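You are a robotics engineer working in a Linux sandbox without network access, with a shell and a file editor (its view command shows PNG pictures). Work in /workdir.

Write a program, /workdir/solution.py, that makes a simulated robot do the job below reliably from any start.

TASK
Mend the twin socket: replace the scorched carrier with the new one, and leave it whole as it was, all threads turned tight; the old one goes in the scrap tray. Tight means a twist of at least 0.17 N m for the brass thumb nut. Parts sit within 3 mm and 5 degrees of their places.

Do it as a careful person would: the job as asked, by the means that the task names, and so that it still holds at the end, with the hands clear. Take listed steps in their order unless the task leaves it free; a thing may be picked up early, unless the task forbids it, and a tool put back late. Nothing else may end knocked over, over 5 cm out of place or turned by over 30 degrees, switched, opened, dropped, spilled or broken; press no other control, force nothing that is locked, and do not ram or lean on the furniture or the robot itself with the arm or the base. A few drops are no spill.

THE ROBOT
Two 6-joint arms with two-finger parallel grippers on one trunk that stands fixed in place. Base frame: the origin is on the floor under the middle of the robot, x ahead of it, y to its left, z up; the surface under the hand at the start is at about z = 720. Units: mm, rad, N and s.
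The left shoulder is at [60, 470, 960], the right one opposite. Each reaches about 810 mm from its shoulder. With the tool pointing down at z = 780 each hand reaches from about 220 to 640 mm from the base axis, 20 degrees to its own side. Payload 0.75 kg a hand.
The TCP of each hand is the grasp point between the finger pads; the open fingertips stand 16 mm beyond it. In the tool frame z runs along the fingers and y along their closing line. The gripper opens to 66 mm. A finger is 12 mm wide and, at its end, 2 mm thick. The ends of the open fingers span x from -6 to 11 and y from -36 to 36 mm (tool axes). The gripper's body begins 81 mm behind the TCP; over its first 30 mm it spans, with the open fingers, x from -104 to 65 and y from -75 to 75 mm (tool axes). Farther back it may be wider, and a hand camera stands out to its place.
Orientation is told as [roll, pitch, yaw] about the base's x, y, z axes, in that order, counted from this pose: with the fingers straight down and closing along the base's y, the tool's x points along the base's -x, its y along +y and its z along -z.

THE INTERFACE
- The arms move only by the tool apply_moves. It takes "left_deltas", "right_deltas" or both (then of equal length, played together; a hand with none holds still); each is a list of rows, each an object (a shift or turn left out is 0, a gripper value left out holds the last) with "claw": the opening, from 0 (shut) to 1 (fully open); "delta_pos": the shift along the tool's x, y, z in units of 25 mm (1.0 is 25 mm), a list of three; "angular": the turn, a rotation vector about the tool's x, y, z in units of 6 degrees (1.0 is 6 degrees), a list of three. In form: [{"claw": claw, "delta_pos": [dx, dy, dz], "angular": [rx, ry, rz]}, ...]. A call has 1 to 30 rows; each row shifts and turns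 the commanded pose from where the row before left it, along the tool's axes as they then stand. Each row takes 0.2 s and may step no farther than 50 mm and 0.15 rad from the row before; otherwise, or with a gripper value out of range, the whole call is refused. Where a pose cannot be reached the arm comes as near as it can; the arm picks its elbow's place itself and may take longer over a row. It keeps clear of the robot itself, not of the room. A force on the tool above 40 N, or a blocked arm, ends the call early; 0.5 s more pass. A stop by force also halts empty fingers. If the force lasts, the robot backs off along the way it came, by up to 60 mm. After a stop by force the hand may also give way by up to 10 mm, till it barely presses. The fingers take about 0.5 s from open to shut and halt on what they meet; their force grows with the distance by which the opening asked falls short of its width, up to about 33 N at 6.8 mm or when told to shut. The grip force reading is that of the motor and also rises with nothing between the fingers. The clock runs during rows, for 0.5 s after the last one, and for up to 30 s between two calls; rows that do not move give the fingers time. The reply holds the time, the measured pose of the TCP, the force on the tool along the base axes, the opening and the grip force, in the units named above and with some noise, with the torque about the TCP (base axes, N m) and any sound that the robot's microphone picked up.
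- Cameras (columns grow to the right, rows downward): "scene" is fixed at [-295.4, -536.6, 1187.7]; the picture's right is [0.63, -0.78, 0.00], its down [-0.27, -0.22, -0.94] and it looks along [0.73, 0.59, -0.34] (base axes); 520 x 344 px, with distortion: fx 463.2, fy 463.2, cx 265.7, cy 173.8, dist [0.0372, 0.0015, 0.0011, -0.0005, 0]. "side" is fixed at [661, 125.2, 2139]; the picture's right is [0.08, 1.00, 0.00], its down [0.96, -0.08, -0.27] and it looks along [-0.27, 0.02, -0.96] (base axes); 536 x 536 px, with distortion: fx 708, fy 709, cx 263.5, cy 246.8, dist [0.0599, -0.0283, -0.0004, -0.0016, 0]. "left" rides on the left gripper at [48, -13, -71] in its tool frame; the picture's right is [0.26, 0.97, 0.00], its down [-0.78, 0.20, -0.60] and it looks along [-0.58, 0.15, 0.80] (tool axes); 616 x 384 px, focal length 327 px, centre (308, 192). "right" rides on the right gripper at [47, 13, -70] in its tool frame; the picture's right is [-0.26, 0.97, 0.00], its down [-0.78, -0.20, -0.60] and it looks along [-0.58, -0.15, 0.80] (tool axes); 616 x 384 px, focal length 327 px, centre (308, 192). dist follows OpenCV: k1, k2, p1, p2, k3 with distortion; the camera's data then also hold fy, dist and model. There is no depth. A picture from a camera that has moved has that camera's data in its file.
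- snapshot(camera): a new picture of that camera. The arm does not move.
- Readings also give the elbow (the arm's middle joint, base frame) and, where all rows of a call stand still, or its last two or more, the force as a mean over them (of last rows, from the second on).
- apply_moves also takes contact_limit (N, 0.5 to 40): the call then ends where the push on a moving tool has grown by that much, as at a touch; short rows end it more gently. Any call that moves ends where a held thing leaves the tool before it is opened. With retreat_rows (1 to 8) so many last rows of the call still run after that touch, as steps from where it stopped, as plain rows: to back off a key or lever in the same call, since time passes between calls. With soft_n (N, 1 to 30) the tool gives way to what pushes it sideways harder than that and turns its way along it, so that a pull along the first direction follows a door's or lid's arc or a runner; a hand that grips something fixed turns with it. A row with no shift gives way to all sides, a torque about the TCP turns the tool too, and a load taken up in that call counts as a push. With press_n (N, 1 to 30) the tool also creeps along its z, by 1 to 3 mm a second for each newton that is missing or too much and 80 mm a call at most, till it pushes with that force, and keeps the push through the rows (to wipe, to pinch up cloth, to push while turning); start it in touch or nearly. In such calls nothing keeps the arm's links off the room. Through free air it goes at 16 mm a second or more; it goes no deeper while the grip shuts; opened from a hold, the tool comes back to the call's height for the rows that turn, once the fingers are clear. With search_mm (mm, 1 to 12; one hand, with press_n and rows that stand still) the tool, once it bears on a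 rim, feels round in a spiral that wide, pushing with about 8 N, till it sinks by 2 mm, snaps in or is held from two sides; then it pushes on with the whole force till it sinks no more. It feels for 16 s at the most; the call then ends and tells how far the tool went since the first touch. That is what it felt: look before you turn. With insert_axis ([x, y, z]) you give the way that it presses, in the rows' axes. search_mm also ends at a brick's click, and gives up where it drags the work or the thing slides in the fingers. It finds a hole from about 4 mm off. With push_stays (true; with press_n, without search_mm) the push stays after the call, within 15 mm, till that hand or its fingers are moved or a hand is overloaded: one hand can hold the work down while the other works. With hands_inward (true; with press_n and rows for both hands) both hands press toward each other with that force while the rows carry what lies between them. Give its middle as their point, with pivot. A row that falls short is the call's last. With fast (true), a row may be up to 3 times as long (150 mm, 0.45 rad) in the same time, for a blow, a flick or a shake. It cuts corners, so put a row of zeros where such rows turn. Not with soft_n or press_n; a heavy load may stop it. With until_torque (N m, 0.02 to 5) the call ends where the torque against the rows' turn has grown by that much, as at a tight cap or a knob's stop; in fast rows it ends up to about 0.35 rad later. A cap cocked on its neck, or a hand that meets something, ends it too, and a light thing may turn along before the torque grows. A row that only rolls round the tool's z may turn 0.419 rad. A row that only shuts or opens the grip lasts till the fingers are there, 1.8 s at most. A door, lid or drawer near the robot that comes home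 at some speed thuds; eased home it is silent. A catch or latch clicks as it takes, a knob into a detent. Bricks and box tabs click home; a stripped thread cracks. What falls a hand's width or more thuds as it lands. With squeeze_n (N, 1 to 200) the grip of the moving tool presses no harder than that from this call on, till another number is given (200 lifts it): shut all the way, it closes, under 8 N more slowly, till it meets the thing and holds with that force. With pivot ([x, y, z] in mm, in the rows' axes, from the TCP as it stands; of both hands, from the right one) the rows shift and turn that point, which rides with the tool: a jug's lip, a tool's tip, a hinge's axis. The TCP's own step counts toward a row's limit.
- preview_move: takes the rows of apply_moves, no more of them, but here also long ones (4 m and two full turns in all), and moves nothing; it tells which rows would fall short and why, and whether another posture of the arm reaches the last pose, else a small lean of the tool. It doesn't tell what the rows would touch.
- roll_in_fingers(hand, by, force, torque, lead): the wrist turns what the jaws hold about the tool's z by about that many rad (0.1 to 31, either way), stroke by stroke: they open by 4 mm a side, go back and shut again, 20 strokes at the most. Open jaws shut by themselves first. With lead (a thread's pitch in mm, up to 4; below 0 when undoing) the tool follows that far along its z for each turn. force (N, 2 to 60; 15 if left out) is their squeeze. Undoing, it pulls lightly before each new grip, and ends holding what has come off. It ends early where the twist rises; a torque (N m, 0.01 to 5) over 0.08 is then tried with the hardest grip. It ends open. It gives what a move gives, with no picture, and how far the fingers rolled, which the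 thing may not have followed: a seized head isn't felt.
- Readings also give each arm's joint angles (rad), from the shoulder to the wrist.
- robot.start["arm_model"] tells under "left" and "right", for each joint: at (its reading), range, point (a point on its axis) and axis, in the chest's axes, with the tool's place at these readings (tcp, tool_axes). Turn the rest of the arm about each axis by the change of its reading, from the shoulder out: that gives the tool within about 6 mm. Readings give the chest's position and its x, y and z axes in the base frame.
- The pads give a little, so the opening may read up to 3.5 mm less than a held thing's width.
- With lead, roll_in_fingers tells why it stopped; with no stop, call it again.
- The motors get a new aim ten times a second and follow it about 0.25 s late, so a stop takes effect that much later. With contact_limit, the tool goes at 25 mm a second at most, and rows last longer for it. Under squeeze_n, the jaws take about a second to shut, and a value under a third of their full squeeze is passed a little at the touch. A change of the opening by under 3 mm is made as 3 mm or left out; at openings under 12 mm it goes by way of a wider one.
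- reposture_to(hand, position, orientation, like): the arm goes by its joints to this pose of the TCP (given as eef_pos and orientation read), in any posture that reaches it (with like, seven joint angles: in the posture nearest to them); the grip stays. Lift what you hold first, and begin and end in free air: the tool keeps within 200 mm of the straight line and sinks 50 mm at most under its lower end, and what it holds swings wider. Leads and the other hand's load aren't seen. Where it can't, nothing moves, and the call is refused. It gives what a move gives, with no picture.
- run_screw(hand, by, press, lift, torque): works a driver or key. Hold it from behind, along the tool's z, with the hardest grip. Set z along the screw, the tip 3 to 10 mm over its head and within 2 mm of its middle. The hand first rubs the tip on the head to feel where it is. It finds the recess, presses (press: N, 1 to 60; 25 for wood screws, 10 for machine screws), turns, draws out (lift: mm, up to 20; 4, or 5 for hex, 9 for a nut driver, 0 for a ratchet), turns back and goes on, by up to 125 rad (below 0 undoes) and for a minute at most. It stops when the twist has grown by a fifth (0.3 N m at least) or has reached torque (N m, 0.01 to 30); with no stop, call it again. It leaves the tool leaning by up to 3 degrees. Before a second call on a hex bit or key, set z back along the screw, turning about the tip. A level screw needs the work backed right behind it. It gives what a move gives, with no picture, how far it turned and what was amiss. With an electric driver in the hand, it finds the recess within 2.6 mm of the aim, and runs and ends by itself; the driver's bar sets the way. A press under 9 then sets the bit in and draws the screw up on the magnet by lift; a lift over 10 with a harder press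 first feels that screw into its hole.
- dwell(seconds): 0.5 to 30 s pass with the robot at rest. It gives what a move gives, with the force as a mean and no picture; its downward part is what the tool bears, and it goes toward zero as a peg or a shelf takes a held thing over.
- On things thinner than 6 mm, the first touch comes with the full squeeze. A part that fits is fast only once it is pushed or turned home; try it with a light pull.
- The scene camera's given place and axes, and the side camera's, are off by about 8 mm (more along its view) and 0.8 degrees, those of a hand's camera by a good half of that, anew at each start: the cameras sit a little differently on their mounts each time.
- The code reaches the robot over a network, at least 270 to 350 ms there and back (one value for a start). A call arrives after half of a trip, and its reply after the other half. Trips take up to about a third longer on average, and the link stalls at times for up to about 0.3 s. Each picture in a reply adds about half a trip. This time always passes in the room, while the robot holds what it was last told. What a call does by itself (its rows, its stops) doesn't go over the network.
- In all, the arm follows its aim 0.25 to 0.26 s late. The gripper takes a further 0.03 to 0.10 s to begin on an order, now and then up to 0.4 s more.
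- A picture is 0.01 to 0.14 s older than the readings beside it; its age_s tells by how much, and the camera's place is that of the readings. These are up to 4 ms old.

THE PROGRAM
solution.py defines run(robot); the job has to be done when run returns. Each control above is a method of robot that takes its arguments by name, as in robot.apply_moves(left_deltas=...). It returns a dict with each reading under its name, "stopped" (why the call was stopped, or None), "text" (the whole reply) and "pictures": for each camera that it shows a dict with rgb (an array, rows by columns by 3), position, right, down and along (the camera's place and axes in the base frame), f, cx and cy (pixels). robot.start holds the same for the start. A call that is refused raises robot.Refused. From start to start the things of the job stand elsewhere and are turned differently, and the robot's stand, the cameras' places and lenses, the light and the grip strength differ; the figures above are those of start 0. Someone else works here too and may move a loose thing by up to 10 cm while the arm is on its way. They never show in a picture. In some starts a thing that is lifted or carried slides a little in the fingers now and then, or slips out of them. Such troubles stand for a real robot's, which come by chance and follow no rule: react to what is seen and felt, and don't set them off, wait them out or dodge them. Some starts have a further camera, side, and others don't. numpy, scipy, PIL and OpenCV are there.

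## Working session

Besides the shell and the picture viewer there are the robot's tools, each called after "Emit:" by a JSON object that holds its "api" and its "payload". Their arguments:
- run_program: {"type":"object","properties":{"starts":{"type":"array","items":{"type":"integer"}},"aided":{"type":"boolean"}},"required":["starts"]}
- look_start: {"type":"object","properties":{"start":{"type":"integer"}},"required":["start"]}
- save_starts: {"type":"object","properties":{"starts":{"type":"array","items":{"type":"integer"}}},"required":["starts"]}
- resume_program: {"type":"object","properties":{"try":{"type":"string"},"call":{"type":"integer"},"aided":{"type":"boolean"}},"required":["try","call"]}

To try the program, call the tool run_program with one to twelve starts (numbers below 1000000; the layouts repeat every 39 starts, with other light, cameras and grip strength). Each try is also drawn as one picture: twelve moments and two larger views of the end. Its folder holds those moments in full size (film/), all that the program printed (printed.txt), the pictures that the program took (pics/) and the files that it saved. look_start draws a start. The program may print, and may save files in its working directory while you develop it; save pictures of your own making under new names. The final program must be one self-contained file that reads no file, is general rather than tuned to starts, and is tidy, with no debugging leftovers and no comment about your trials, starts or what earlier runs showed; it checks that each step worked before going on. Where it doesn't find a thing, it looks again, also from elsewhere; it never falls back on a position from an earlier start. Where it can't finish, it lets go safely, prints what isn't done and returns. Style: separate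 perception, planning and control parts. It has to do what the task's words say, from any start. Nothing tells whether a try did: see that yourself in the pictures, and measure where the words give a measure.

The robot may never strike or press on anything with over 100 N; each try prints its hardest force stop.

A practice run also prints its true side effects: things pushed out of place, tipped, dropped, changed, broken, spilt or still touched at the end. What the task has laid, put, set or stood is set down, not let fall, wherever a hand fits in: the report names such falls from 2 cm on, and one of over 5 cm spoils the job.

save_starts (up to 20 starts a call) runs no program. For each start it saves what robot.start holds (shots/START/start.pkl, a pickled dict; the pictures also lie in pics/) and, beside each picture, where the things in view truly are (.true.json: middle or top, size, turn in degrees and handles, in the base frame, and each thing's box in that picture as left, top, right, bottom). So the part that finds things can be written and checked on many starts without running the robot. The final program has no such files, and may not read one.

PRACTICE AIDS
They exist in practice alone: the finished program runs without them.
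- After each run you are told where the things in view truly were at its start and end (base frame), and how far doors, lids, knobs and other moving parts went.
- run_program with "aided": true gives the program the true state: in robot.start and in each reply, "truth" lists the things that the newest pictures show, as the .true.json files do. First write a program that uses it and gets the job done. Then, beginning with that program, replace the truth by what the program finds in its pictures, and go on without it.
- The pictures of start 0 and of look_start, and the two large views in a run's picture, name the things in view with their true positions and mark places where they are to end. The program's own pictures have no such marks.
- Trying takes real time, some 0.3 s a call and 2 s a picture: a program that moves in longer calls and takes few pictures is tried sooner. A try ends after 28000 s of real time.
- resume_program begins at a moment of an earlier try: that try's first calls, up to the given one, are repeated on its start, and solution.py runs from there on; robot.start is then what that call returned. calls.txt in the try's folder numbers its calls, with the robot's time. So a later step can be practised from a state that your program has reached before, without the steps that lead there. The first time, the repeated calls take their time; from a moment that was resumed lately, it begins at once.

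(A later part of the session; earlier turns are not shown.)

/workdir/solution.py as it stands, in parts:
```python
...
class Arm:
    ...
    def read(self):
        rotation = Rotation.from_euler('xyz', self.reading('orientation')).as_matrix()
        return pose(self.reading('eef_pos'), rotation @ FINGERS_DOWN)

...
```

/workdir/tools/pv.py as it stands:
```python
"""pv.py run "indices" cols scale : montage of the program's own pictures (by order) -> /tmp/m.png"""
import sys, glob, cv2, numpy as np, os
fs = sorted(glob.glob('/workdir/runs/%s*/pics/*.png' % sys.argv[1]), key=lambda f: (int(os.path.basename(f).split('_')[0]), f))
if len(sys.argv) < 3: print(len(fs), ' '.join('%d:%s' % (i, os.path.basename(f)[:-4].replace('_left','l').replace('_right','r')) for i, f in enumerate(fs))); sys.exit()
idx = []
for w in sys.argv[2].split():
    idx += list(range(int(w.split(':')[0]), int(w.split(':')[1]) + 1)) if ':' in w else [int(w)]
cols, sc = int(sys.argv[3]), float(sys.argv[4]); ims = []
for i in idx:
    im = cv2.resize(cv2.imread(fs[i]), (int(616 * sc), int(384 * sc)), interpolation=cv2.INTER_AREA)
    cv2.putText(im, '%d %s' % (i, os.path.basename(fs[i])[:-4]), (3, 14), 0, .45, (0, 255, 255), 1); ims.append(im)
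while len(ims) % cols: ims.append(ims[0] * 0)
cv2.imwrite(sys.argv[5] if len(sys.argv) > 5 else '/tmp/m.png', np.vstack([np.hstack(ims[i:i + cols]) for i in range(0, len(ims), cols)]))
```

Emit:
{"api": "run_program", "payload": {"starts": [272,273,274,275,276,277,278,279,280,281,282,283], "aided": false}}

```text
start 272: the program ran to its end; ended at 1416 s after 784 calls; force stops 0; side effects: none; picture: runs/060_start272/film.png
truly, at the start (base frame, mm): socket block middle [387.0, 240.0, 757.0], turned -96.0 degrees; new carrier middle [285.0, 412.0, 734.0], turned -1.0 degrees; socket cover middle [387.0, 240.0, 760.0], turned -96.0 degrees; contact bar middle [378.0, 241.0, 758.0], turned -96.0 degrees; brass thumb nut middle [393.0, 299.0, 786.0], turned -96.0 degrees; brass thumb nut middle [381.0, 180.0, 786.0], turned -96.0 degrees; scrap tray top [334.0, -144.0, 724.0], turned -123.0 degrees; clothes peg middle [310.0, 80.0, 725.0], turned -85.0 degrees; spares board middle [251.0, 454.0, 723.0], turned -97.0 degrees; leaflet middle [641.0, 472.0, 853.0], turned -97.0 degrees; scrap tray middle [334.0, -144.0, 734.0], turned -123.0 degrees; cream plug of the power strip middle [585.0, 15.0, 743.0], turned -139.0 degrees; tape drawer middle [303.0, 381.0, 606.0], slid to 0.0 (shut 0.0, open 260.0); tool drawer middle [303.0, -156.0, 606.0], slid to 0.0 (shut 0.0, open 260.0)
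truly, at the end (base frame, mm): socket block middle [390.0, 232.0, 757.0], turned -95.0 degrees; new carrier middle [391.0, 232.0, 748.0], turned -95.0 degrees; socket cover middle [390.0, 233.0, 760.0], turned -95.0 degrees; contact bar middle [381.0, 232.0, 758.0], turned -95.0 degrees; contact bar middle [400.0, 231.0, 758.0], turned -95.0 degrees; brass thumb nut middle [395.0, 292.0, 786.0], turned 127.0 degrees; brass thumb nut middle [385.0, 173.0, 786.0], turned -41.0 degrees; scorched carrier middle [334.0, -144.0, 732.0], turned -142.0 degrees; scrap tray top [334.0, -144.0, 724.0], turned -123.0 degrees; spares board middle [251.0, 454.0, 723.0], turned -97.0 degrees; tape drawer middle [303.0, 381.0, 606.0], slid to 0.0 (shut 0.0, open 260.0); scrap tray middle [334.0, -144.0, 734.0], turned -123.0 degrees; leaflet middle [641.0, 472.0, 853.0], turned -97.0 degrees; clothes peg middle [312.0, 80.0, 725.0], turned -86.0 degrees
truly, parts that move: tape drawer slides from 0 (shut) to 260 (open) mm: 0 at the start, 0 to 0 on the way, 0 at the end; tool drawer slides from 0 (shut) to 260 (open) mm: 0 at the start, 0 to 0 on the way, 0 at the end

start 273: the program ran to its end; ended at 1373 s after 789 calls; force stops 0; side effects: none; picture: runs/060_start273/film.png
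truly, at the start (base frame, mm): socket block middle [429.0, 2.0, 757.0], turned -96.0 degrees; new carrier middle [295.0, 258.0, 733.0], turned -101.0 degrees; socket cover middle [429.0, 2.0, 760.0], turned -96.0 degrees; contact bar middle [419.0, 3.0, 758.0], turned -96.0 degrees; brass thumb nut middle [435.0, 62.0, 786.0], turned -96.0 degrees; brass thumb nut middle [422.0, -57.0, 786.0], turned -96.0 degrees; scrap tray top [331.0, -231.0, 724.0], turned -93.0 degrees; scrap tray middle [331.0, -231.0, 734.0], turned -93.0 degrees; clothes peg middle [310.0, -20.0, 725.0], turned -85.0 degrees; cream plug of the power strip middle [585.0, -85.0, 743.0], turned -139.0 degrees; spares board middle [358.0, 323.0, 723.0], turned -104.0 degrees
truly, at the end (base frame, mm): socket block middle [436.0, -4.0, 757.0], turned -99.0 degrees; new carrier middle [437.0, -5.0, 748.0], turned 81.0 degrees; socket cover middle [437.0, -4.0, 760.0], turned -98.0 degrees; contact bar middle [427.0, -3.0, 758.0], turned -99.0 degrees; contact bar middle [446.0, -7.0, 758.0], turned -100.0 degrees; brass thumb nut middle [446.0, 55.0, 786.0], turned 127.0 degrees; brass thumb nut middle [427.0, -64.0, 786.0], turned -177.0 degrees; scorched carrier middle [331.0, -230.0, 732.0], turned 67.0 degrees; scrap tray top [331.0, -231.0, 724.0], turned -93.0 degrees; spares board middle [358.0, 323.0, 723.0], turned -104.0 degrees; scrap tray middle [331.0, -231.0, 734.0], turned -93.0 degrees; leaflet middle [633.0, 353.0, 853.0], turned -96.0 degrees; tape drawer middle [303.0, 281.0, 606.0], slid to 0.0 (shut 0.0, open 260.0)
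truly, parts that move: tape drawer slides from 0 (shut) to 260 (open) mm: 0 at the start, 0 to 0 on the way, 0 at the end; tool drawer slides from 0 (shut) to 260 (open) mm: 0 at the start, 0 to 0 on the way, 0 at the end

start 274: the program ran to its end; ended at 1495 s after 858 calls; force stops 0; side effects: none; picture: runs/060_start274/film.png
truly, at the start (base frame, mm): socket block middle [449.0, 162.0, 757.0], turned -93.0 degrees; new carrier middle [355.0, 506.0, 732.0], turned -22.0 degrees; socket cover middle [449.0, 162.0, 760.0], turned -93.0 degrees; contact bar middle [439.0, 163.0, 758.0], turned -93.0 degrees; brass thumb nut middle [451.0, 222.0, 786.0], turned -93.0 degrees; brass thumb nut middle [446.0, 103.0, 786.0], turned -93.0 degrees; scrap tray top [264.0, -130.0, 724.0], turned -63.0 degrees; scrap tray middle [264.0, -130.0, 734.0], turned -63.0 degrees; spares board middle [307.0, 441.0, 723.0], turned -123.0 degrees; cream plug of the power strip middle [585.0, 15.0, 743.0], turned -139.0 degrees; leaflet middle [634.0, 464.0, 853.0], turned -92.0 degrees; clothes peg middle [310.0, 80.0, 725.0], turned -85.0 degrees; tool drawer middle [303.0, -156.0, 606.0], slid to 0.0 (shut 0.0, open 260.0); tape drawer middle [303.0, 381.0, 606.0], slid to 0.0 (shut 0.0, open 260.0); grey and orange lead of the power strip middle [745.0, -169.0, 732.0]; white power strip middle [740.0, -233.0, 740.0], turned -82.0 degrees
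truly, at the end (base frame, mm): socket block middle [457.0, 151.0, 757.0], turned -94.0 degrees; new carrier middle [457.0, 151.0, 748.0], turned 86.0 degrees; socket cover middle [457.0, 152.0, 760.0], turned -93.0 degrees; contact bar middle [447.0, 151.0, 758.0], turned -94.0 degrees; contact bar middle [466.0, 149.0, 758.0], turned -94.0 degrees; brass thumb nut middle [460.0, 211.0, 786.0], turned 174.0 degrees; brass thumb nut middle [453.0, 91.0, 786.0], turned 126.0 degrees; scorched carrier middle [267.0, -125.0, 732.0], turned -153.0 degrees; scrap tray top [265.0, -129.0, 724.0], turned -63.0 degrees; spares board middle [307.0, 441.0, 723.0], turned -123.0 degrees; leaflet middle [634.0, 464.0, 853.0], turned -92.0 degrees; tape drawer middle [303.0, 381.0, 606.0], slid to 0.0 (shut 0.0, open 260.0); scrap tray middle [265.0, -129.0, 734.0], turned -63.0 degrees; clothes peg middle [310.0, 80.0, 725.0], turned -85.0 degrees
truly, parts that move: tool drawer slides from 0 (shut) to 260 (open) mm: 0 at the start, 0 to 0 on the way, 0 at the end; tape drawer slides from 0 (shut) to 260 (open) mm: 0 at the start, 0 to 0 on the way, 0 at the end
Trying again: the new carrier was not where it had been.
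Trying again: the fingers did not get round the new carrier.
Trying again: stopped in row 2 (right hand): the held thing left the tool; the commanded pose is now the measured one.
Trying again: the scorched carrier has slipped out.
Trying again: stopped in row 9 (right hand): the held thing left the tool; the commanded pose is now the measured one.
Trying again: the scorched carrier has slipped out.

start 275: the program ran to its end; ended at 1556 s after 859 calls; force stops 0; side effects: none; picture: runs/060_start275/film.png
truly, at the start (base frame, mm): socket block middle [423.0, 219.0, 757.0], turned -109.0 degrees; new carrier middle [345.0, 418.0, 734.0], turned 94.0 degrees; socket cover middle [423.0, 219.0, 760.0], turned -109.0 degrees; brass thumb nut middle [442.0, 275.0, 786.0], turned -109.0 degrees; brass thumb nut middle [403.0, 162.0, 786.0], turned -109.0 degrees; scrap tray top [332.0, -83.0, 724.0], turned -82.0 degrees; spares board middle [333.0, 447.0, 723.0], turned -65.0 degrees; leaflet middle [640.0, 521.0, 853.0], turned -92.0 degrees; scrap tray middle [332.0, -83.0, 734.0], turned -82.0 degrees; clothes peg middle [310.0, 130.0, 725.0], turned -85.0 degrees; cream plug of the power strip middle [585.0, 65.0, 743.0], turned -139.0 degrees; tape drawer middle [303.0, 431.0, 606.0], slid to 0.0 (shut 0.0, open 260.0)
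truly, at the end (base frame, mm): socket block middle [423.0, 215.0, 757.0], turned -109.0 degrees; new carrier middle [423.0, 215.0, 748.0], turned 71.0 degrees; socket cover middle [424.0, 215.0, 760.0], turned -109.0 degrees; contact bar middle [413.0, 217.0, 758.0], turned -109.0 degrees; contact bar middle [431.0, 211.0, 758.0], turned -109.0 degrees; brass thumb nut middle [443.0, 272.0, 786.0], turned 24.0 degrees; brass thumb nut middle [404.0, 158.0, 786.0], turned 172.0 degrees; scorched carrier middle [335.0, -87.0, 732.0], turned 79.0 degrees; scrap tray top [332.0, -83.0, 724.0], turned -82.0 degrees; spares board middle [336.0, 447.0, 723.0], turned -65.0 degrees; tape drawer middle [303.0, 431.0, 606.0], slid to 0.0 (shut 0.0, open 260.0); clothes peg middle [310.0, 130.0, 725.0], turned -85.0 degrees; leaflet middle [640.0, 521.0, 853.0], turned -92.0 degrees; scrap tray middle [332.0, -83.0, 734.0], turned -82.0 degrees
truly, parts that move: tape drawer slides from 0 (shut) to 260 (open) mm: 0 at the start, 0 to 0 on the way, 0 at the end; tool drawer slides from 0 (shut) to 260 (open) mm: 0 at the start, 0 to 0 on the way, 0 at the end
Trying again: the contact bar is not right in its seat.

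start 276: the program ran to its end; ended at 1273 s after 733 calls; force stops 0; side effects: none; picture: runs/060_start276/film.png
truly, at the start (base frame, mm): socket block middle [526.0, 327.0, 757.0], turned -85.0 degrees; new carrier middle [327.0, 463.0, 734.0], turned -143.0 degrees; socket cover middle [526.0, 327.0, 760.0], turned -85.0 degrees; brass thumb nut middle [520.0, 386.0, 786.0], turned -85.0 degrees; brass thumb nut middle [531.0, 267.0, 786.0], turned -85.0 degrees; scrap tray top [445.0, -87.0, 724.0], turned -121.0 degrees; clothes peg middle [410.0, 80.0, 725.0], turned -85.0 degrees; scrap tray middle [445.0, -87.0, 734.0], turned -121.0 degrees; spares board middle [340.0, 421.0, 723.0], turned -105.0 degrees; tool drawer middle [403.0, -156.0, 606.0], slid to 0.0 (shut 0.0, open 260.0); tape drawer middle [403.0, 381.0, 606.0], slid to 0.0 (shut 0.0, open 260.0); cream plug of the power strip middle [685.0, 15.0, 743.0], turned -139.0 degrees
truly, at the end (base frame, mm): socket block middle [531.0, 321.0, 757.0], turned -84.0 degrees; new carrier middle [531.0, 321.0, 748.0], turned 96.0 degrees; socket cover middle [531.0, 322.0, 760.0], turned -84.0 degrees; contact bar middle [521.0, 319.0, 758.0], turned -84.0 degrees; contact bar middle [540.0, 322.0, 758.0], turned -85.0 degrees; brass thumb nut middle [525.0, 381.0, 786.0], turned -134.0 degrees; brass thumb nut middle [537.0, 261.0, 786.0], turned -150.0 degrees; scorched carrier middle [447.0, -90.0, 732.0], turned -140.0 degrees; scrap tray top [446.0, -87.0, 724.0], turned -121.0 degrees; spares board middle [340.0, 421.0, 723.0], turned -105.0 degrees; tape drawer middle [403.0, 381.0, 606.0], slid to 0.0 (shut 0.0, open 260.0)
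truly, parts that move: tool drawer slides from 0 (shut) to 260 (open) mm: 0 at the start, 0 to 0 on the way, 0 at the end; tape drawer slides from 0 (shut) to 260 (open) mm: 0 at the start, 0 to 0 on the way, 0 at the end
Trying again: the thumb nut has moved.

start 277: the program ran to its end; ended at 1713 s after 916 calls; force stops 0; side effects: none; picture: runs/060_start277/film.png
truly, at the start (base frame, mm): socket block middle [463.0, -90.0, 757.0], turned -87.0 degrees; new carrier middle [302.0, 349.0, 734.0], turned -102.0 degrees; socket cover middle [463.0, -90.0, 760.0], turned -87.0 degrees; brass thumb nut middle [460.0, -30.0, 786.0], turned -87.0 degrees; brass thumb nut middle [467.0, -150.0, 786.0], turned -87.0 degrees; scrap tray top [265.0, -197.0, 724.0], turned -56.0 degrees; clothes peg middle [310.0, 30.0, 725.0], turned -85.0 degrees; scrap tray middle [265.0, -197.0, 734.0], turned -56.0 degrees; cream plug of the power strip middle [585.0, -35.0, 743.0], turned -139.0 degrees; spares board middle [329.0, 334.0, 723.0], turned -84.0 degrees; tool drawer middle [303.0, -206.0, 606.0], slid to 0.0 (shut 0.0, open 260.0); white power strip middle [740.0, -283.0, 740.0], turned -82.0 degrees
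truly, at the end (base frame, mm): socket block middle [467.0, -97.0, 757.0], turned -87.0 degrees; new carrier middle [468.0, -97.0, 748.0], turned 93.0 degrees; socket cover middle [468.0, -97.0, 760.0], turned -87.0 degrees; brass thumb nut middle [465.0, -37.0, 786.0], turned -74.0 degrees; brass thumb nut middle [470.0, -157.0, 786.0], turned -125.0 degrees; scorched carrier middle [269.0, -196.0, 732.0], turned -37.0 degrees; scrap tray top [265.0, -197.0, 724.0], turned -56.0 degrees; spares board middle [329.0, 334.0, 723.0], turned -84.0 degrees; scrap tray middle [265.0, -197.0, 734.0], turned -56.0 degrees; leaflet middle [667.0, 417.0, 853.0], turned -104.0 degrees
truly, parts that move: tool drawer slides from 0 (shut) to 260 (open) mm: 0 at the start, 0 to 0 on the way, 0 at the end; tape drawer slides from 0 (shut) to 260 (open) mm: 0 at the start, 0 to 0 on the way, 0 at the end
Trying again: the fingers did not shut on the thumb nut.
Trying again: stopped in row 8 (right hand): the held thing left the tool; the commanded pose is now the measured one.
Trying again: the scorched carrier has slipped out.

start 278: the program ran to its end; ended at 1411 s after 807 calls; force stops 0; side effects: none; picture: runs/060_start278/film.png
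truly, at the start (base frame, mm): socket block middle [451.0, -31.0, 757.0], turned -84.0 degrees; new carrier middle [277.0, 343.0, 734.0], turned -162.0 degrees; socket cover middle [451.0, -31.0, 760.0], turned -84.0 degrees; brass thumb nut middle [446.0, 29.0, 786.0], turned -84.0 degrees; brass thumb nut middle [457.0, -91.0, 786.0], turned -84.0 degrees; scrap tray top [385.0, -321.0, 724.0], turned -95.0 degrees; clothes peg middle [360.0, -70.0, 725.0], turned -85.0 degrees; scrap tray middle [385.0, -321.0, 734.0], turned -95.0 degrees; spares board middle [305.0, 318.0, 723.0], turned -100.0 degrees; leaflet middle [592.0, 312.0, 853.0], turned -98.0 degrees; tape drawer middle [353.0, 231.0, 606.0], slid to 0.0 (shut 0.0, open 260.0); cream plug of the power strip middle [635.0, -135.0, 743.0], turned -139.0 degrees
truly, at the end (base frame, mm): socket block middle [434.0, -32.0, 757.0], turned -90.0 degrees; new carrier middle [433.0, -32.0, 748.0], turned -90.0 degrees; socket cover middle [434.0, -32.0, 760.0], turned -90.0 degrees; contact bar middle [423.0, -32.0, 758.0], turned -90.0 degrees; contact bar middle [442.0, -31.0, 758.0], turned -90.0 degrees; brass thumb nut middle [434.0, 28.0, 786.0], turned 148.0 degrees; brass thumb nut middle [434.0, -92.0, 786.0], turned -125.0 degrees; scorched carrier middle [392.0, -325.0, 732.0], turned -7.0 degrees; scrap tray top [385.0, -321.0, 724.0], turned -95.0 degrees; spares board middle [305.0, 318.0, 723.0], turned -100.0 degrees; scrap tray middle [385.0, -321.0, 734.0], turned -95.0 degrees; leaflet middle [592.0, 312.0, 853.0], turned -98.0 degrees; tape drawer middle [353.0, 231.0, 606.0], slid to 0.0 (shut 0.0, open 260.0)
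truly, parts that move: tape drawer slides from 0 (shut) to 260 (open) mm: 0 at the start, 0 to 0 on the way, 0 at the end; tool drawer slides from 0 (shut) to 260 (open) mm: 0 at the start, 0 to 0 on the way, 0 at the end
Trying again: the thumb nut has shifted in the fingers.

start 279: the program ran to its end; ended at 1556 s after 888 calls; force stops 0; side effects: none; picture: runs/060_start279/film.png
truly, at the start (base frame, mm): socket block middle [433.0, 10.0, 757.0], turned -86.0 degrees; new carrier middle [262.0, 376.0, 732.0], turned -87.0 degrees; socket cover middle [433.0, 10.0, 760.0], turned -86.0 degrees; contact bar middle [423.0, 10.0, 758.0], turned -86.0 degrees; contact bar middle [442.0, 11.0, 758.0], turned -86.0 degrees; brass thumb nut middle [429.0, 70.0, 786.0], turned -86.0 degrees; brass thumb nut middle [437.0, -50.0, 786.0], turned -86.0 degrees; scrap tray top [262.0, -153.0, 724.0], turned -68.0 degrees; scrap tray middle [262.0, -153.0, 734.0], turned -68.0 degrees; clothes peg middle [310.0, 30.0, 725.0], turned -85.0 degrees; cream plug of the power strip middle [585.0, -35.0, 743.0], turned -139.0 degrees; spares board middle [326.0, 345.0, 723.0], turned -89.0 degrees; tool drawer middle [303.0, -206.0, 606.0], slid to 0.0 (shut 0.0, open 260.0); leaflet middle [563.0, 381.0, 853.0], turned -106.0 degrees
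truly, at the end (base frame, mm): socket block middle [440.0, 4.0, 757.0], turned -86.0 degrees; new carrier middle [440.0, 4.0, 748.0], turned 94.0 degrees; socket cover middle [441.0, 4.0, 760.0], turned -86.0 degrees; contact bar middle [431.0, 3.0, 758.0], turned -86.0 degrees; contact bar middle [449.0, 5.0, 758.0], turned -86.0 degrees; brass thumb nut middle [436.0, 64.0, 786.0], turned 103.0 degrees; brass thumb nut middle [445.0, -56.0, 786.0], turned -90.0 degrees; scorched carrier middle [262.0, -152.0, 732.0], turned -158.0 degrees; scrap tray top [262.0, -153.0, 724.0], turned -68.0 degrees; spares board middle [327.0, 345.0, 723.0], turned -89.0 degrees; leaflet middle [563.0, 381.0, 853.0], turned -106.0 degrees; scrap tray middle [262.0, -153.0, 734.0], turned -68.0 degrees
truly, parts that move: tool drawer slides from 0 (shut) to 260 (open) mm: 0 at the start, 0 to 0 on the way, 0 at the end
Trying again: stopped in row 6 (right hand): the held thing left the tool; the commanded pose is now the measured one.
Trying again: the thumb nut has slipped out.
Trying again: the fingers did not get round the new carrier.
Trying again: stopped in row 7 (left hand): the held thing left the tool; the commanded pose is now the measured one.
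Trying again: the thumb nut has slipped out.

start 280: the program ran to its end; ended at 1635 s after 893 calls; force stops 0; side effects: none; picture: runs/060_start280/film.png
truly, at the start (base frame, mm): socket block middle [381.0, 194.0, 757.0], turned -73.0 degrees; new carrier middle [344.0, 386.0, 734.0], turned -21.0 degrees; socket cover middle [381.0, 194.0, 760.0], turned -73.0 degrees; brass thumb nut middle [364.0, 252.0, 786.0], turned -73.0 degrees; brass thumb nut middle [398.0, 137.0, 786.0], turned -73.0 degrees; scrap tray top [413.0, -138.0, 724.0], turned -72.0 degrees; clothes peg middle [410.0, 30.0, 725.0], turned -85.0 degrees; leaflet middle [625.0, 345.0, 853.0], turned -93.0 degrees; spares board middle [392.0, 383.0, 723.0], turned -92.0 degrees; scrap tray middle [413.0, -138.0, 734.0], turned -72.0 degrees; cream plug of the power strip middle [685.0, -35.0, 743.0], turned -139.0 degrees; tool drawer middle [403.0, -206.0, 606.0], slid to 0.0 (shut 0.0, open 260.0)
truly, at the end (base frame, mm): socket block middle [394.0, 183.0, 757.0], turned -70.0 degrees; new carrier middle [394.0, 183.0, 748.0], turned -70.0 degrees; socket cover middle [394.0, 183.0, 760.0], turned -70.0 degrees; contact bar middle [384.0, 179.0, 758.0], turned -70.0 degrees; contact bar middle [402.0, 186.0, 758.0], turned -71.0 degrees; brass thumb nut middle [373.0, 239.0, 786.0], turned 162.0 degrees; brass thumb nut middle [414.0, 126.0, 786.0], turned -147.0 degrees; scorched carrier middle [414.0, -139.0, 732.0], turned -72.0 degrees; scrap tray top [413.0, -138.0, 724.0], turned -72.0 degrees; spares board middle [392.0, 383.0, 723.0], turned -92.0 degrees; leaflet middle [625.0, 345.0, 853.0], turned -93.0 degrees; scrap tray middle [413.0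, -138.0, 734.0], turned -72.0 degrees
truly, parts that move: tool drawer slides from 0 (shut) to 260 (open) mm: 0 at the start, 0 to 0 on the way, 0 at the end; tape drawer slides from 0 (shut) to 260 (open) mm: 0 at the start, 0 to 0 on the way, 0 at the end
Trying again: stopped in row 19 (left hand): the held thing left the tool; the commanded pose is now the measured one.
Trying again: the cover has slipped out.
Trying again: the scorched carrier has shifted in the fingers.
Trying again: the scorched carrier has shifted in the fingers.
Trying again: the scorched carrier has shifted in the fingers.
Trying again: the new carrier is not right in its seat.

start 281: the program ran to its end; ended at 1362 s after 787 calls; force stops 0; side effects: none; picture: runs/060_start281/film.png
truly, at the start (base frame, mm): socket block middle [475.0, 188.0, 757.0], turned -84.0 degrees; new carrier middle [361.0, 444.0, 734.0], turned -105.0 degrees; socket cover middle [475.0, 188.0, 760.0], turned -84.0 degrees; brass thumb nut middle [469.0, 247.0, 786.0], turned -84.0 degrees; brass thumb nut middle [481.0, 128.0, 786.0], turned -84.0 degrees; scrap tray top [384.0, -44.0, 724.0], turned -125.0 degrees; clothes peg middle [360.0, 130.0, 725.0], turned -85.0 degrees; scrap tray middle [384.0, -44.0, 734.0], turned -125.0 degrees; spares board middle [300.0, 465.0, 723.0], turned -65.0 degrees; leaflet middle [685.0, 465.0, 853.0], turned -95.0 degrees; tape drawer middle [353.0, 431.0, 606.0], slid to 0.0 (shut 0.0, open 260.0); cream plug of the power strip middle [635.0, 65.0, 743.0], turned -139.0 degrees; tool drawer middle [353.0, -106.0, 606.0], slid to 0.0 (shut 0.0, open 260.0)
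truly, at the end (base frame, mm): socket block middle [484.0, 183.0, 757.0], turned -86.0 degrees; new carrier middle [484.0, 183.0, 748.0], turned 93.0 degrees; socket cover middle [484.0, 184.0, 760.0], turned -86.0 degrees; contact bar middle [475.0, 183.0, 758.0], turned -87.0 degrees; contact bar middle [493.0, 183.0, 758.0], turned -86.0 degrees; brass thumb nut middle [480.0, 243.0, 786.0], turned 103.0 degrees; brass thumb nut middle [488.0, 123.0, 786.0], turned -42.0 degrees; scorched carrier middle [382.0, -47.0, 732.0], turned 145.0 degrees; scrap tray top [384.0, -44.0, 724.0], turned -125.0 degrees; spares board middle [300.0, 465.0, 723.0], turned -65.0 degrees; tape drawer middle [353.0, 431.0, 606.0], slid to 0.0 (shut 0.0, open 260.0); clothes peg middle [360.0, 130.0, 725.0], turned -85.0 degrees; leaflet middle [685.0, 465.0, 853.0], turned -95.0 degrees
truly, parts that move: tape drawer slides from 0 (shut) to 260 (open) mm: 0 at the start, 0 to 0 on the way, 0 at the end; tool drawer slides from 0 (shut) to 260 (open) mm: 0 at the start, 0 to 0 on the way, 0 at the end

start 282: the program ran to its end; ended at 1289 s after 745 calls; force stops 0; side effects: none; picture: runs/060_start282/film.png
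truly, at the start (base frame, mm): socket block middle [467.0, 342.0, 757.0], turned -91.0 degrees; new carrier middle [294.0, 327.0, 734.0], turned 136.0 degrees; socket cover middle [467.0, 342.0, 760.0], turned -91.0 degrees; brass thumb nut middle [468.0, 402.0, 786.0], turned -91.0 degrees; brass thumb nut middle [466.0, 282.0, 786.0], turned -91.0 degrees; scrap tray top [300.0, -197.0, 724.0], turned -100.0 degrees; clothes peg middle [360.0, 30.0, 725.0], turned -85.0 degrees; scrap tray middle [300.0, -197.0, 734.0], turned -100.0 degrees; spares board middle [345.0, 318.0, 723.0], turned -89.0 degrees; cream plug of the power strip middle [635.0, -35.0, 743.0], turned -139.0 degrees; tool drawer middle [353.0, -206.0, 606.0], slid to 0.0 (shut 0.0, open 260.0); leaflet middle [682.0, 375.0, 853.0], turned -105.0 degrees; tape drawer middle [353.0, 331.0, 606.0], slid to 0.0 (shut 0.0, open 260.0)
truly, at the end (base frame, mm): socket block middle [475.0, 337.0, 757.0], turned -92.0 degrees; new carrier middle [475.0, 337.0, 748.0], turned 89.0 degrees; socket cover middle [475.0, 337.0, 760.0], turned -92.0 degrees; contact bar middle [465.0, 336.0, 758.0], turned -91.0 degrees; contact bar middle [484.0, 336.0, 758.0], turned -91.0 degrees; brass thumb nut middle [477.0, 397.0, 786.0], turned -131.0 degrees; brass thumb nut middle [473.0, 277.0, 786.0], turned 158.0 degrees; scorched carrier middle [301.0, -195.0, 732.0], turned -100.0 degrees; scrap tray top [301.0, -197.0, 724.0], turned -100.0 degrees; spares board middle [346.0, 319.0, 723.0], turned -89.0 degrees; scrap tray middle [301.0, -197.0, 734.0], turned -100.0 degrees; tape drawer middle [353.0, 331.0, 606.0], slid to 0.0 (shut 0.0, open 260.0); leaflet middle [682.0, 375.0, 853.0], turned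 -105.0 degrees
truly, parts that move: tool drawer slides from 0 (shut) to 260 (open) mm: 0 at the start, 0 to 0 on the way, 0 at the end; tape drawer slides from 0 (shut) to 260 (open) mm: 0 at the start, 0 to 0 on the way, 0 at the end
Trying again: stopped in row 5 (left hand): the held thing left the tool; the commanded pose is now the measured one.
Trying again: the thumb nut has slipped out.

start 283: the program ran to its end; ended at 1451 s after 840 calls; force stops 0; side effects: none; picture: runs/060_start283/film.png
truly, at the start (base frame, mm): socket block middle [470.0, 224.0, 757.0], turned -88.0 degrees; new carrier middle [306.0, 362.0, 734.0], turned -167.0 degrees; socket cover middle [470.0, 224.0, 760.0], turned -88.0 degrees; brass thumb nut middle [468.0, 284.0, 786.0], turned -88.0 degrees; brass thumb nut middle [472.0, 164.0, 786.0], turned -88.0 degrees; scrap tray top [324.0, -79.0, 724.0], turned -120.0 degrees; spares board middle [299.0, 399.0, 723.0], turned -87.0 degrees; scrap tray middle [324.0, -79.0, 734.0], turned -120.0 degrees; clothes peg middle [310.0, 80.0, 725.0], turned -85.0 degrees; leaflet middle [640.0, 490.0, 853.0], turned -90.0 degrees; tape drawer middle [303.0, 381.0, 606.0], slid to 0.0 (shut 0.0, open 260.0); cream plug of the power strip middle [585.0, 15.0, 743.0], turned -139.0 degrees
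truly, at the end (base frame, mm): socket block middle [470.0, 222.0, 757.0], turned -88.0 degrees; new carrier middle [470.0, 222.0, 748.0], turned 92.0 degrees; socket cover middle [470.0, 223.0, 760.0], turned -88.0 degrees; contact bar middle [460.0, 221.0, 758.0], turned -88.0 degrees; contact bar middle [479.0, 221.0, 758.0], turned -88.0 degrees; brass thumb nut middle [467.0, 282.0, 786.0], turned -138.0 degrees; brass thumb nut middle [472.0, 162.0, 786.0], turned -165.0 degrees; scorched carrier middle [326.0, -78.0, 732.0], turned -29.0 degrees; scrap tray top [324.0, -79.0, 724.0], turned -120.0 degrees; spares board middle [299.0, 399.0, 723.0], turned -87.0 degrees; tape drawer middle [303.0, 381.0, 606.0], slid to 0.0 (shut 0.0, open 260.0); leaflet middle [640.0, 490.0, 853.0], turned -90.0 degrees; scrap tray middle [324.0, -79.0, 734.0], turned -120.0 degrees; clothes peg middle [310.0, 80.0, 725.0], turned -85.0 degrees
truly, parts that move: tape drawer slides from 0 (shut) to 260 (open) mm: 0 at the start, 0 to 0 on the way, 0 at the end
Trying again: stopped in row 6 (left hand): the held thing left the tool; the commanded pose is now the measured one.
Trying again: the new carrier has slipped out.
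Trying again: the new carrier is not right in its seat.
Trying again: stopped in row 7 (left hand): the held thing left the tool; the commanded pose is now the measured one.
Trying again: the cover has slipped out.
Trying again: stopped in row 5 (left hand): the held thing left the tool; the commanded pose is now the measured one.
Trying again: the cover has slipped out.
```

```bash
cd /workdir && cmp solution.py /tmp/mend_060.py && cmp solution.py runs/060_start283/solution.py && echo "solution.py is the tested file"; python3 - <<'E'
import cv2, numpy as np, glob
ims=[]
for s in range(272,284):
    a=cv2.imread('runs/060_start%d/film.png'%s)[400:600,960:1280].copy()
    cv2.putText(a,str(s),(270,190),0,.6,(0,255,255),2);ims.append(a)
cv2.imwrite('/tmp/m2.png',np.vstack([np.hstack(ims[i:i+4]) for i in range(0,12,4)]))
E
python3 tools/pv.py 060_start277 | cut -c1-8; python3 tools/pv.py 060_start277 "66 68 70 72 74 76 78 80 82 84 86 88" 4 0.5 /tmp/m.png
```

```text
solution.py is the tested file
116 0:00
```

View /tmp/m.png

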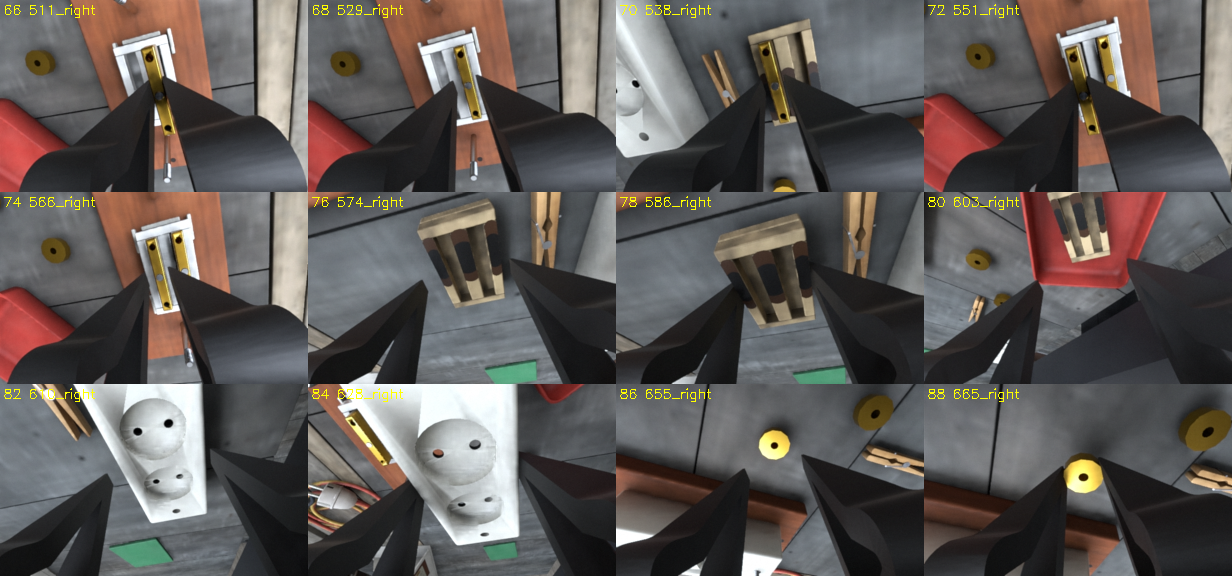

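View /tmp/m2.png

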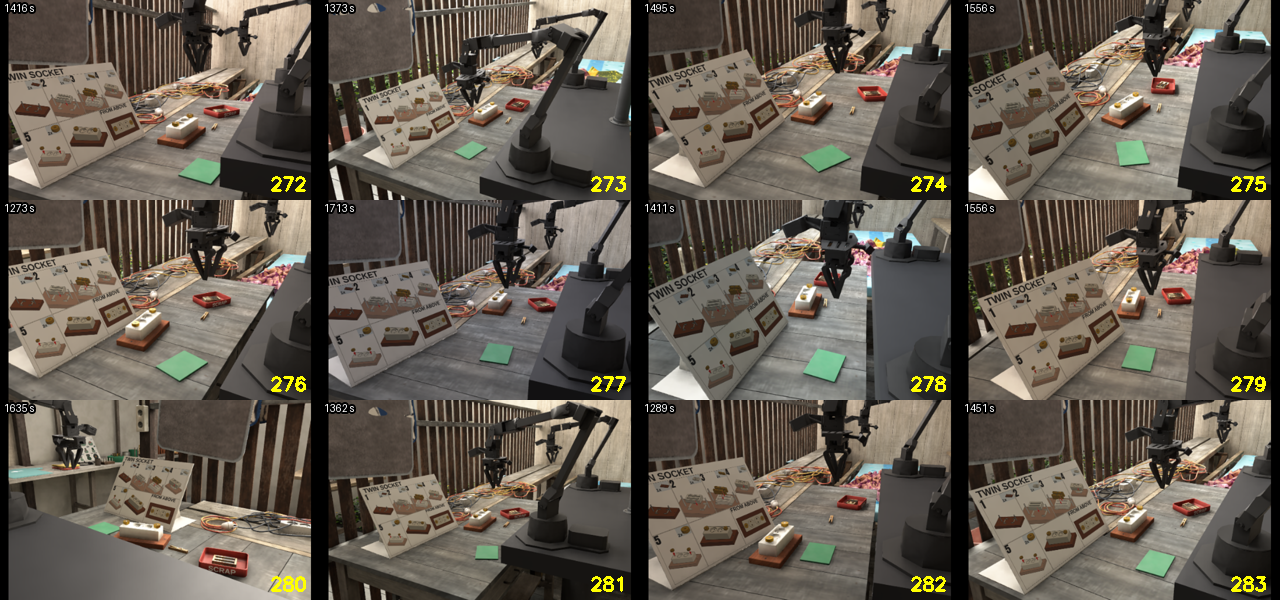

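```bash
cd /workdir && cmp solution.py /tmp/mend_060.py && echo "same as tested" && python3 -c "import ast;ast.parse(open('solution.py').read());print('parses')" && wc -l solution.py && grep -nE "open\(|pickle|truth|imwrite|\.save\(" solution.py | head
```

```text
same as tested
parses
2091 solution.py
```

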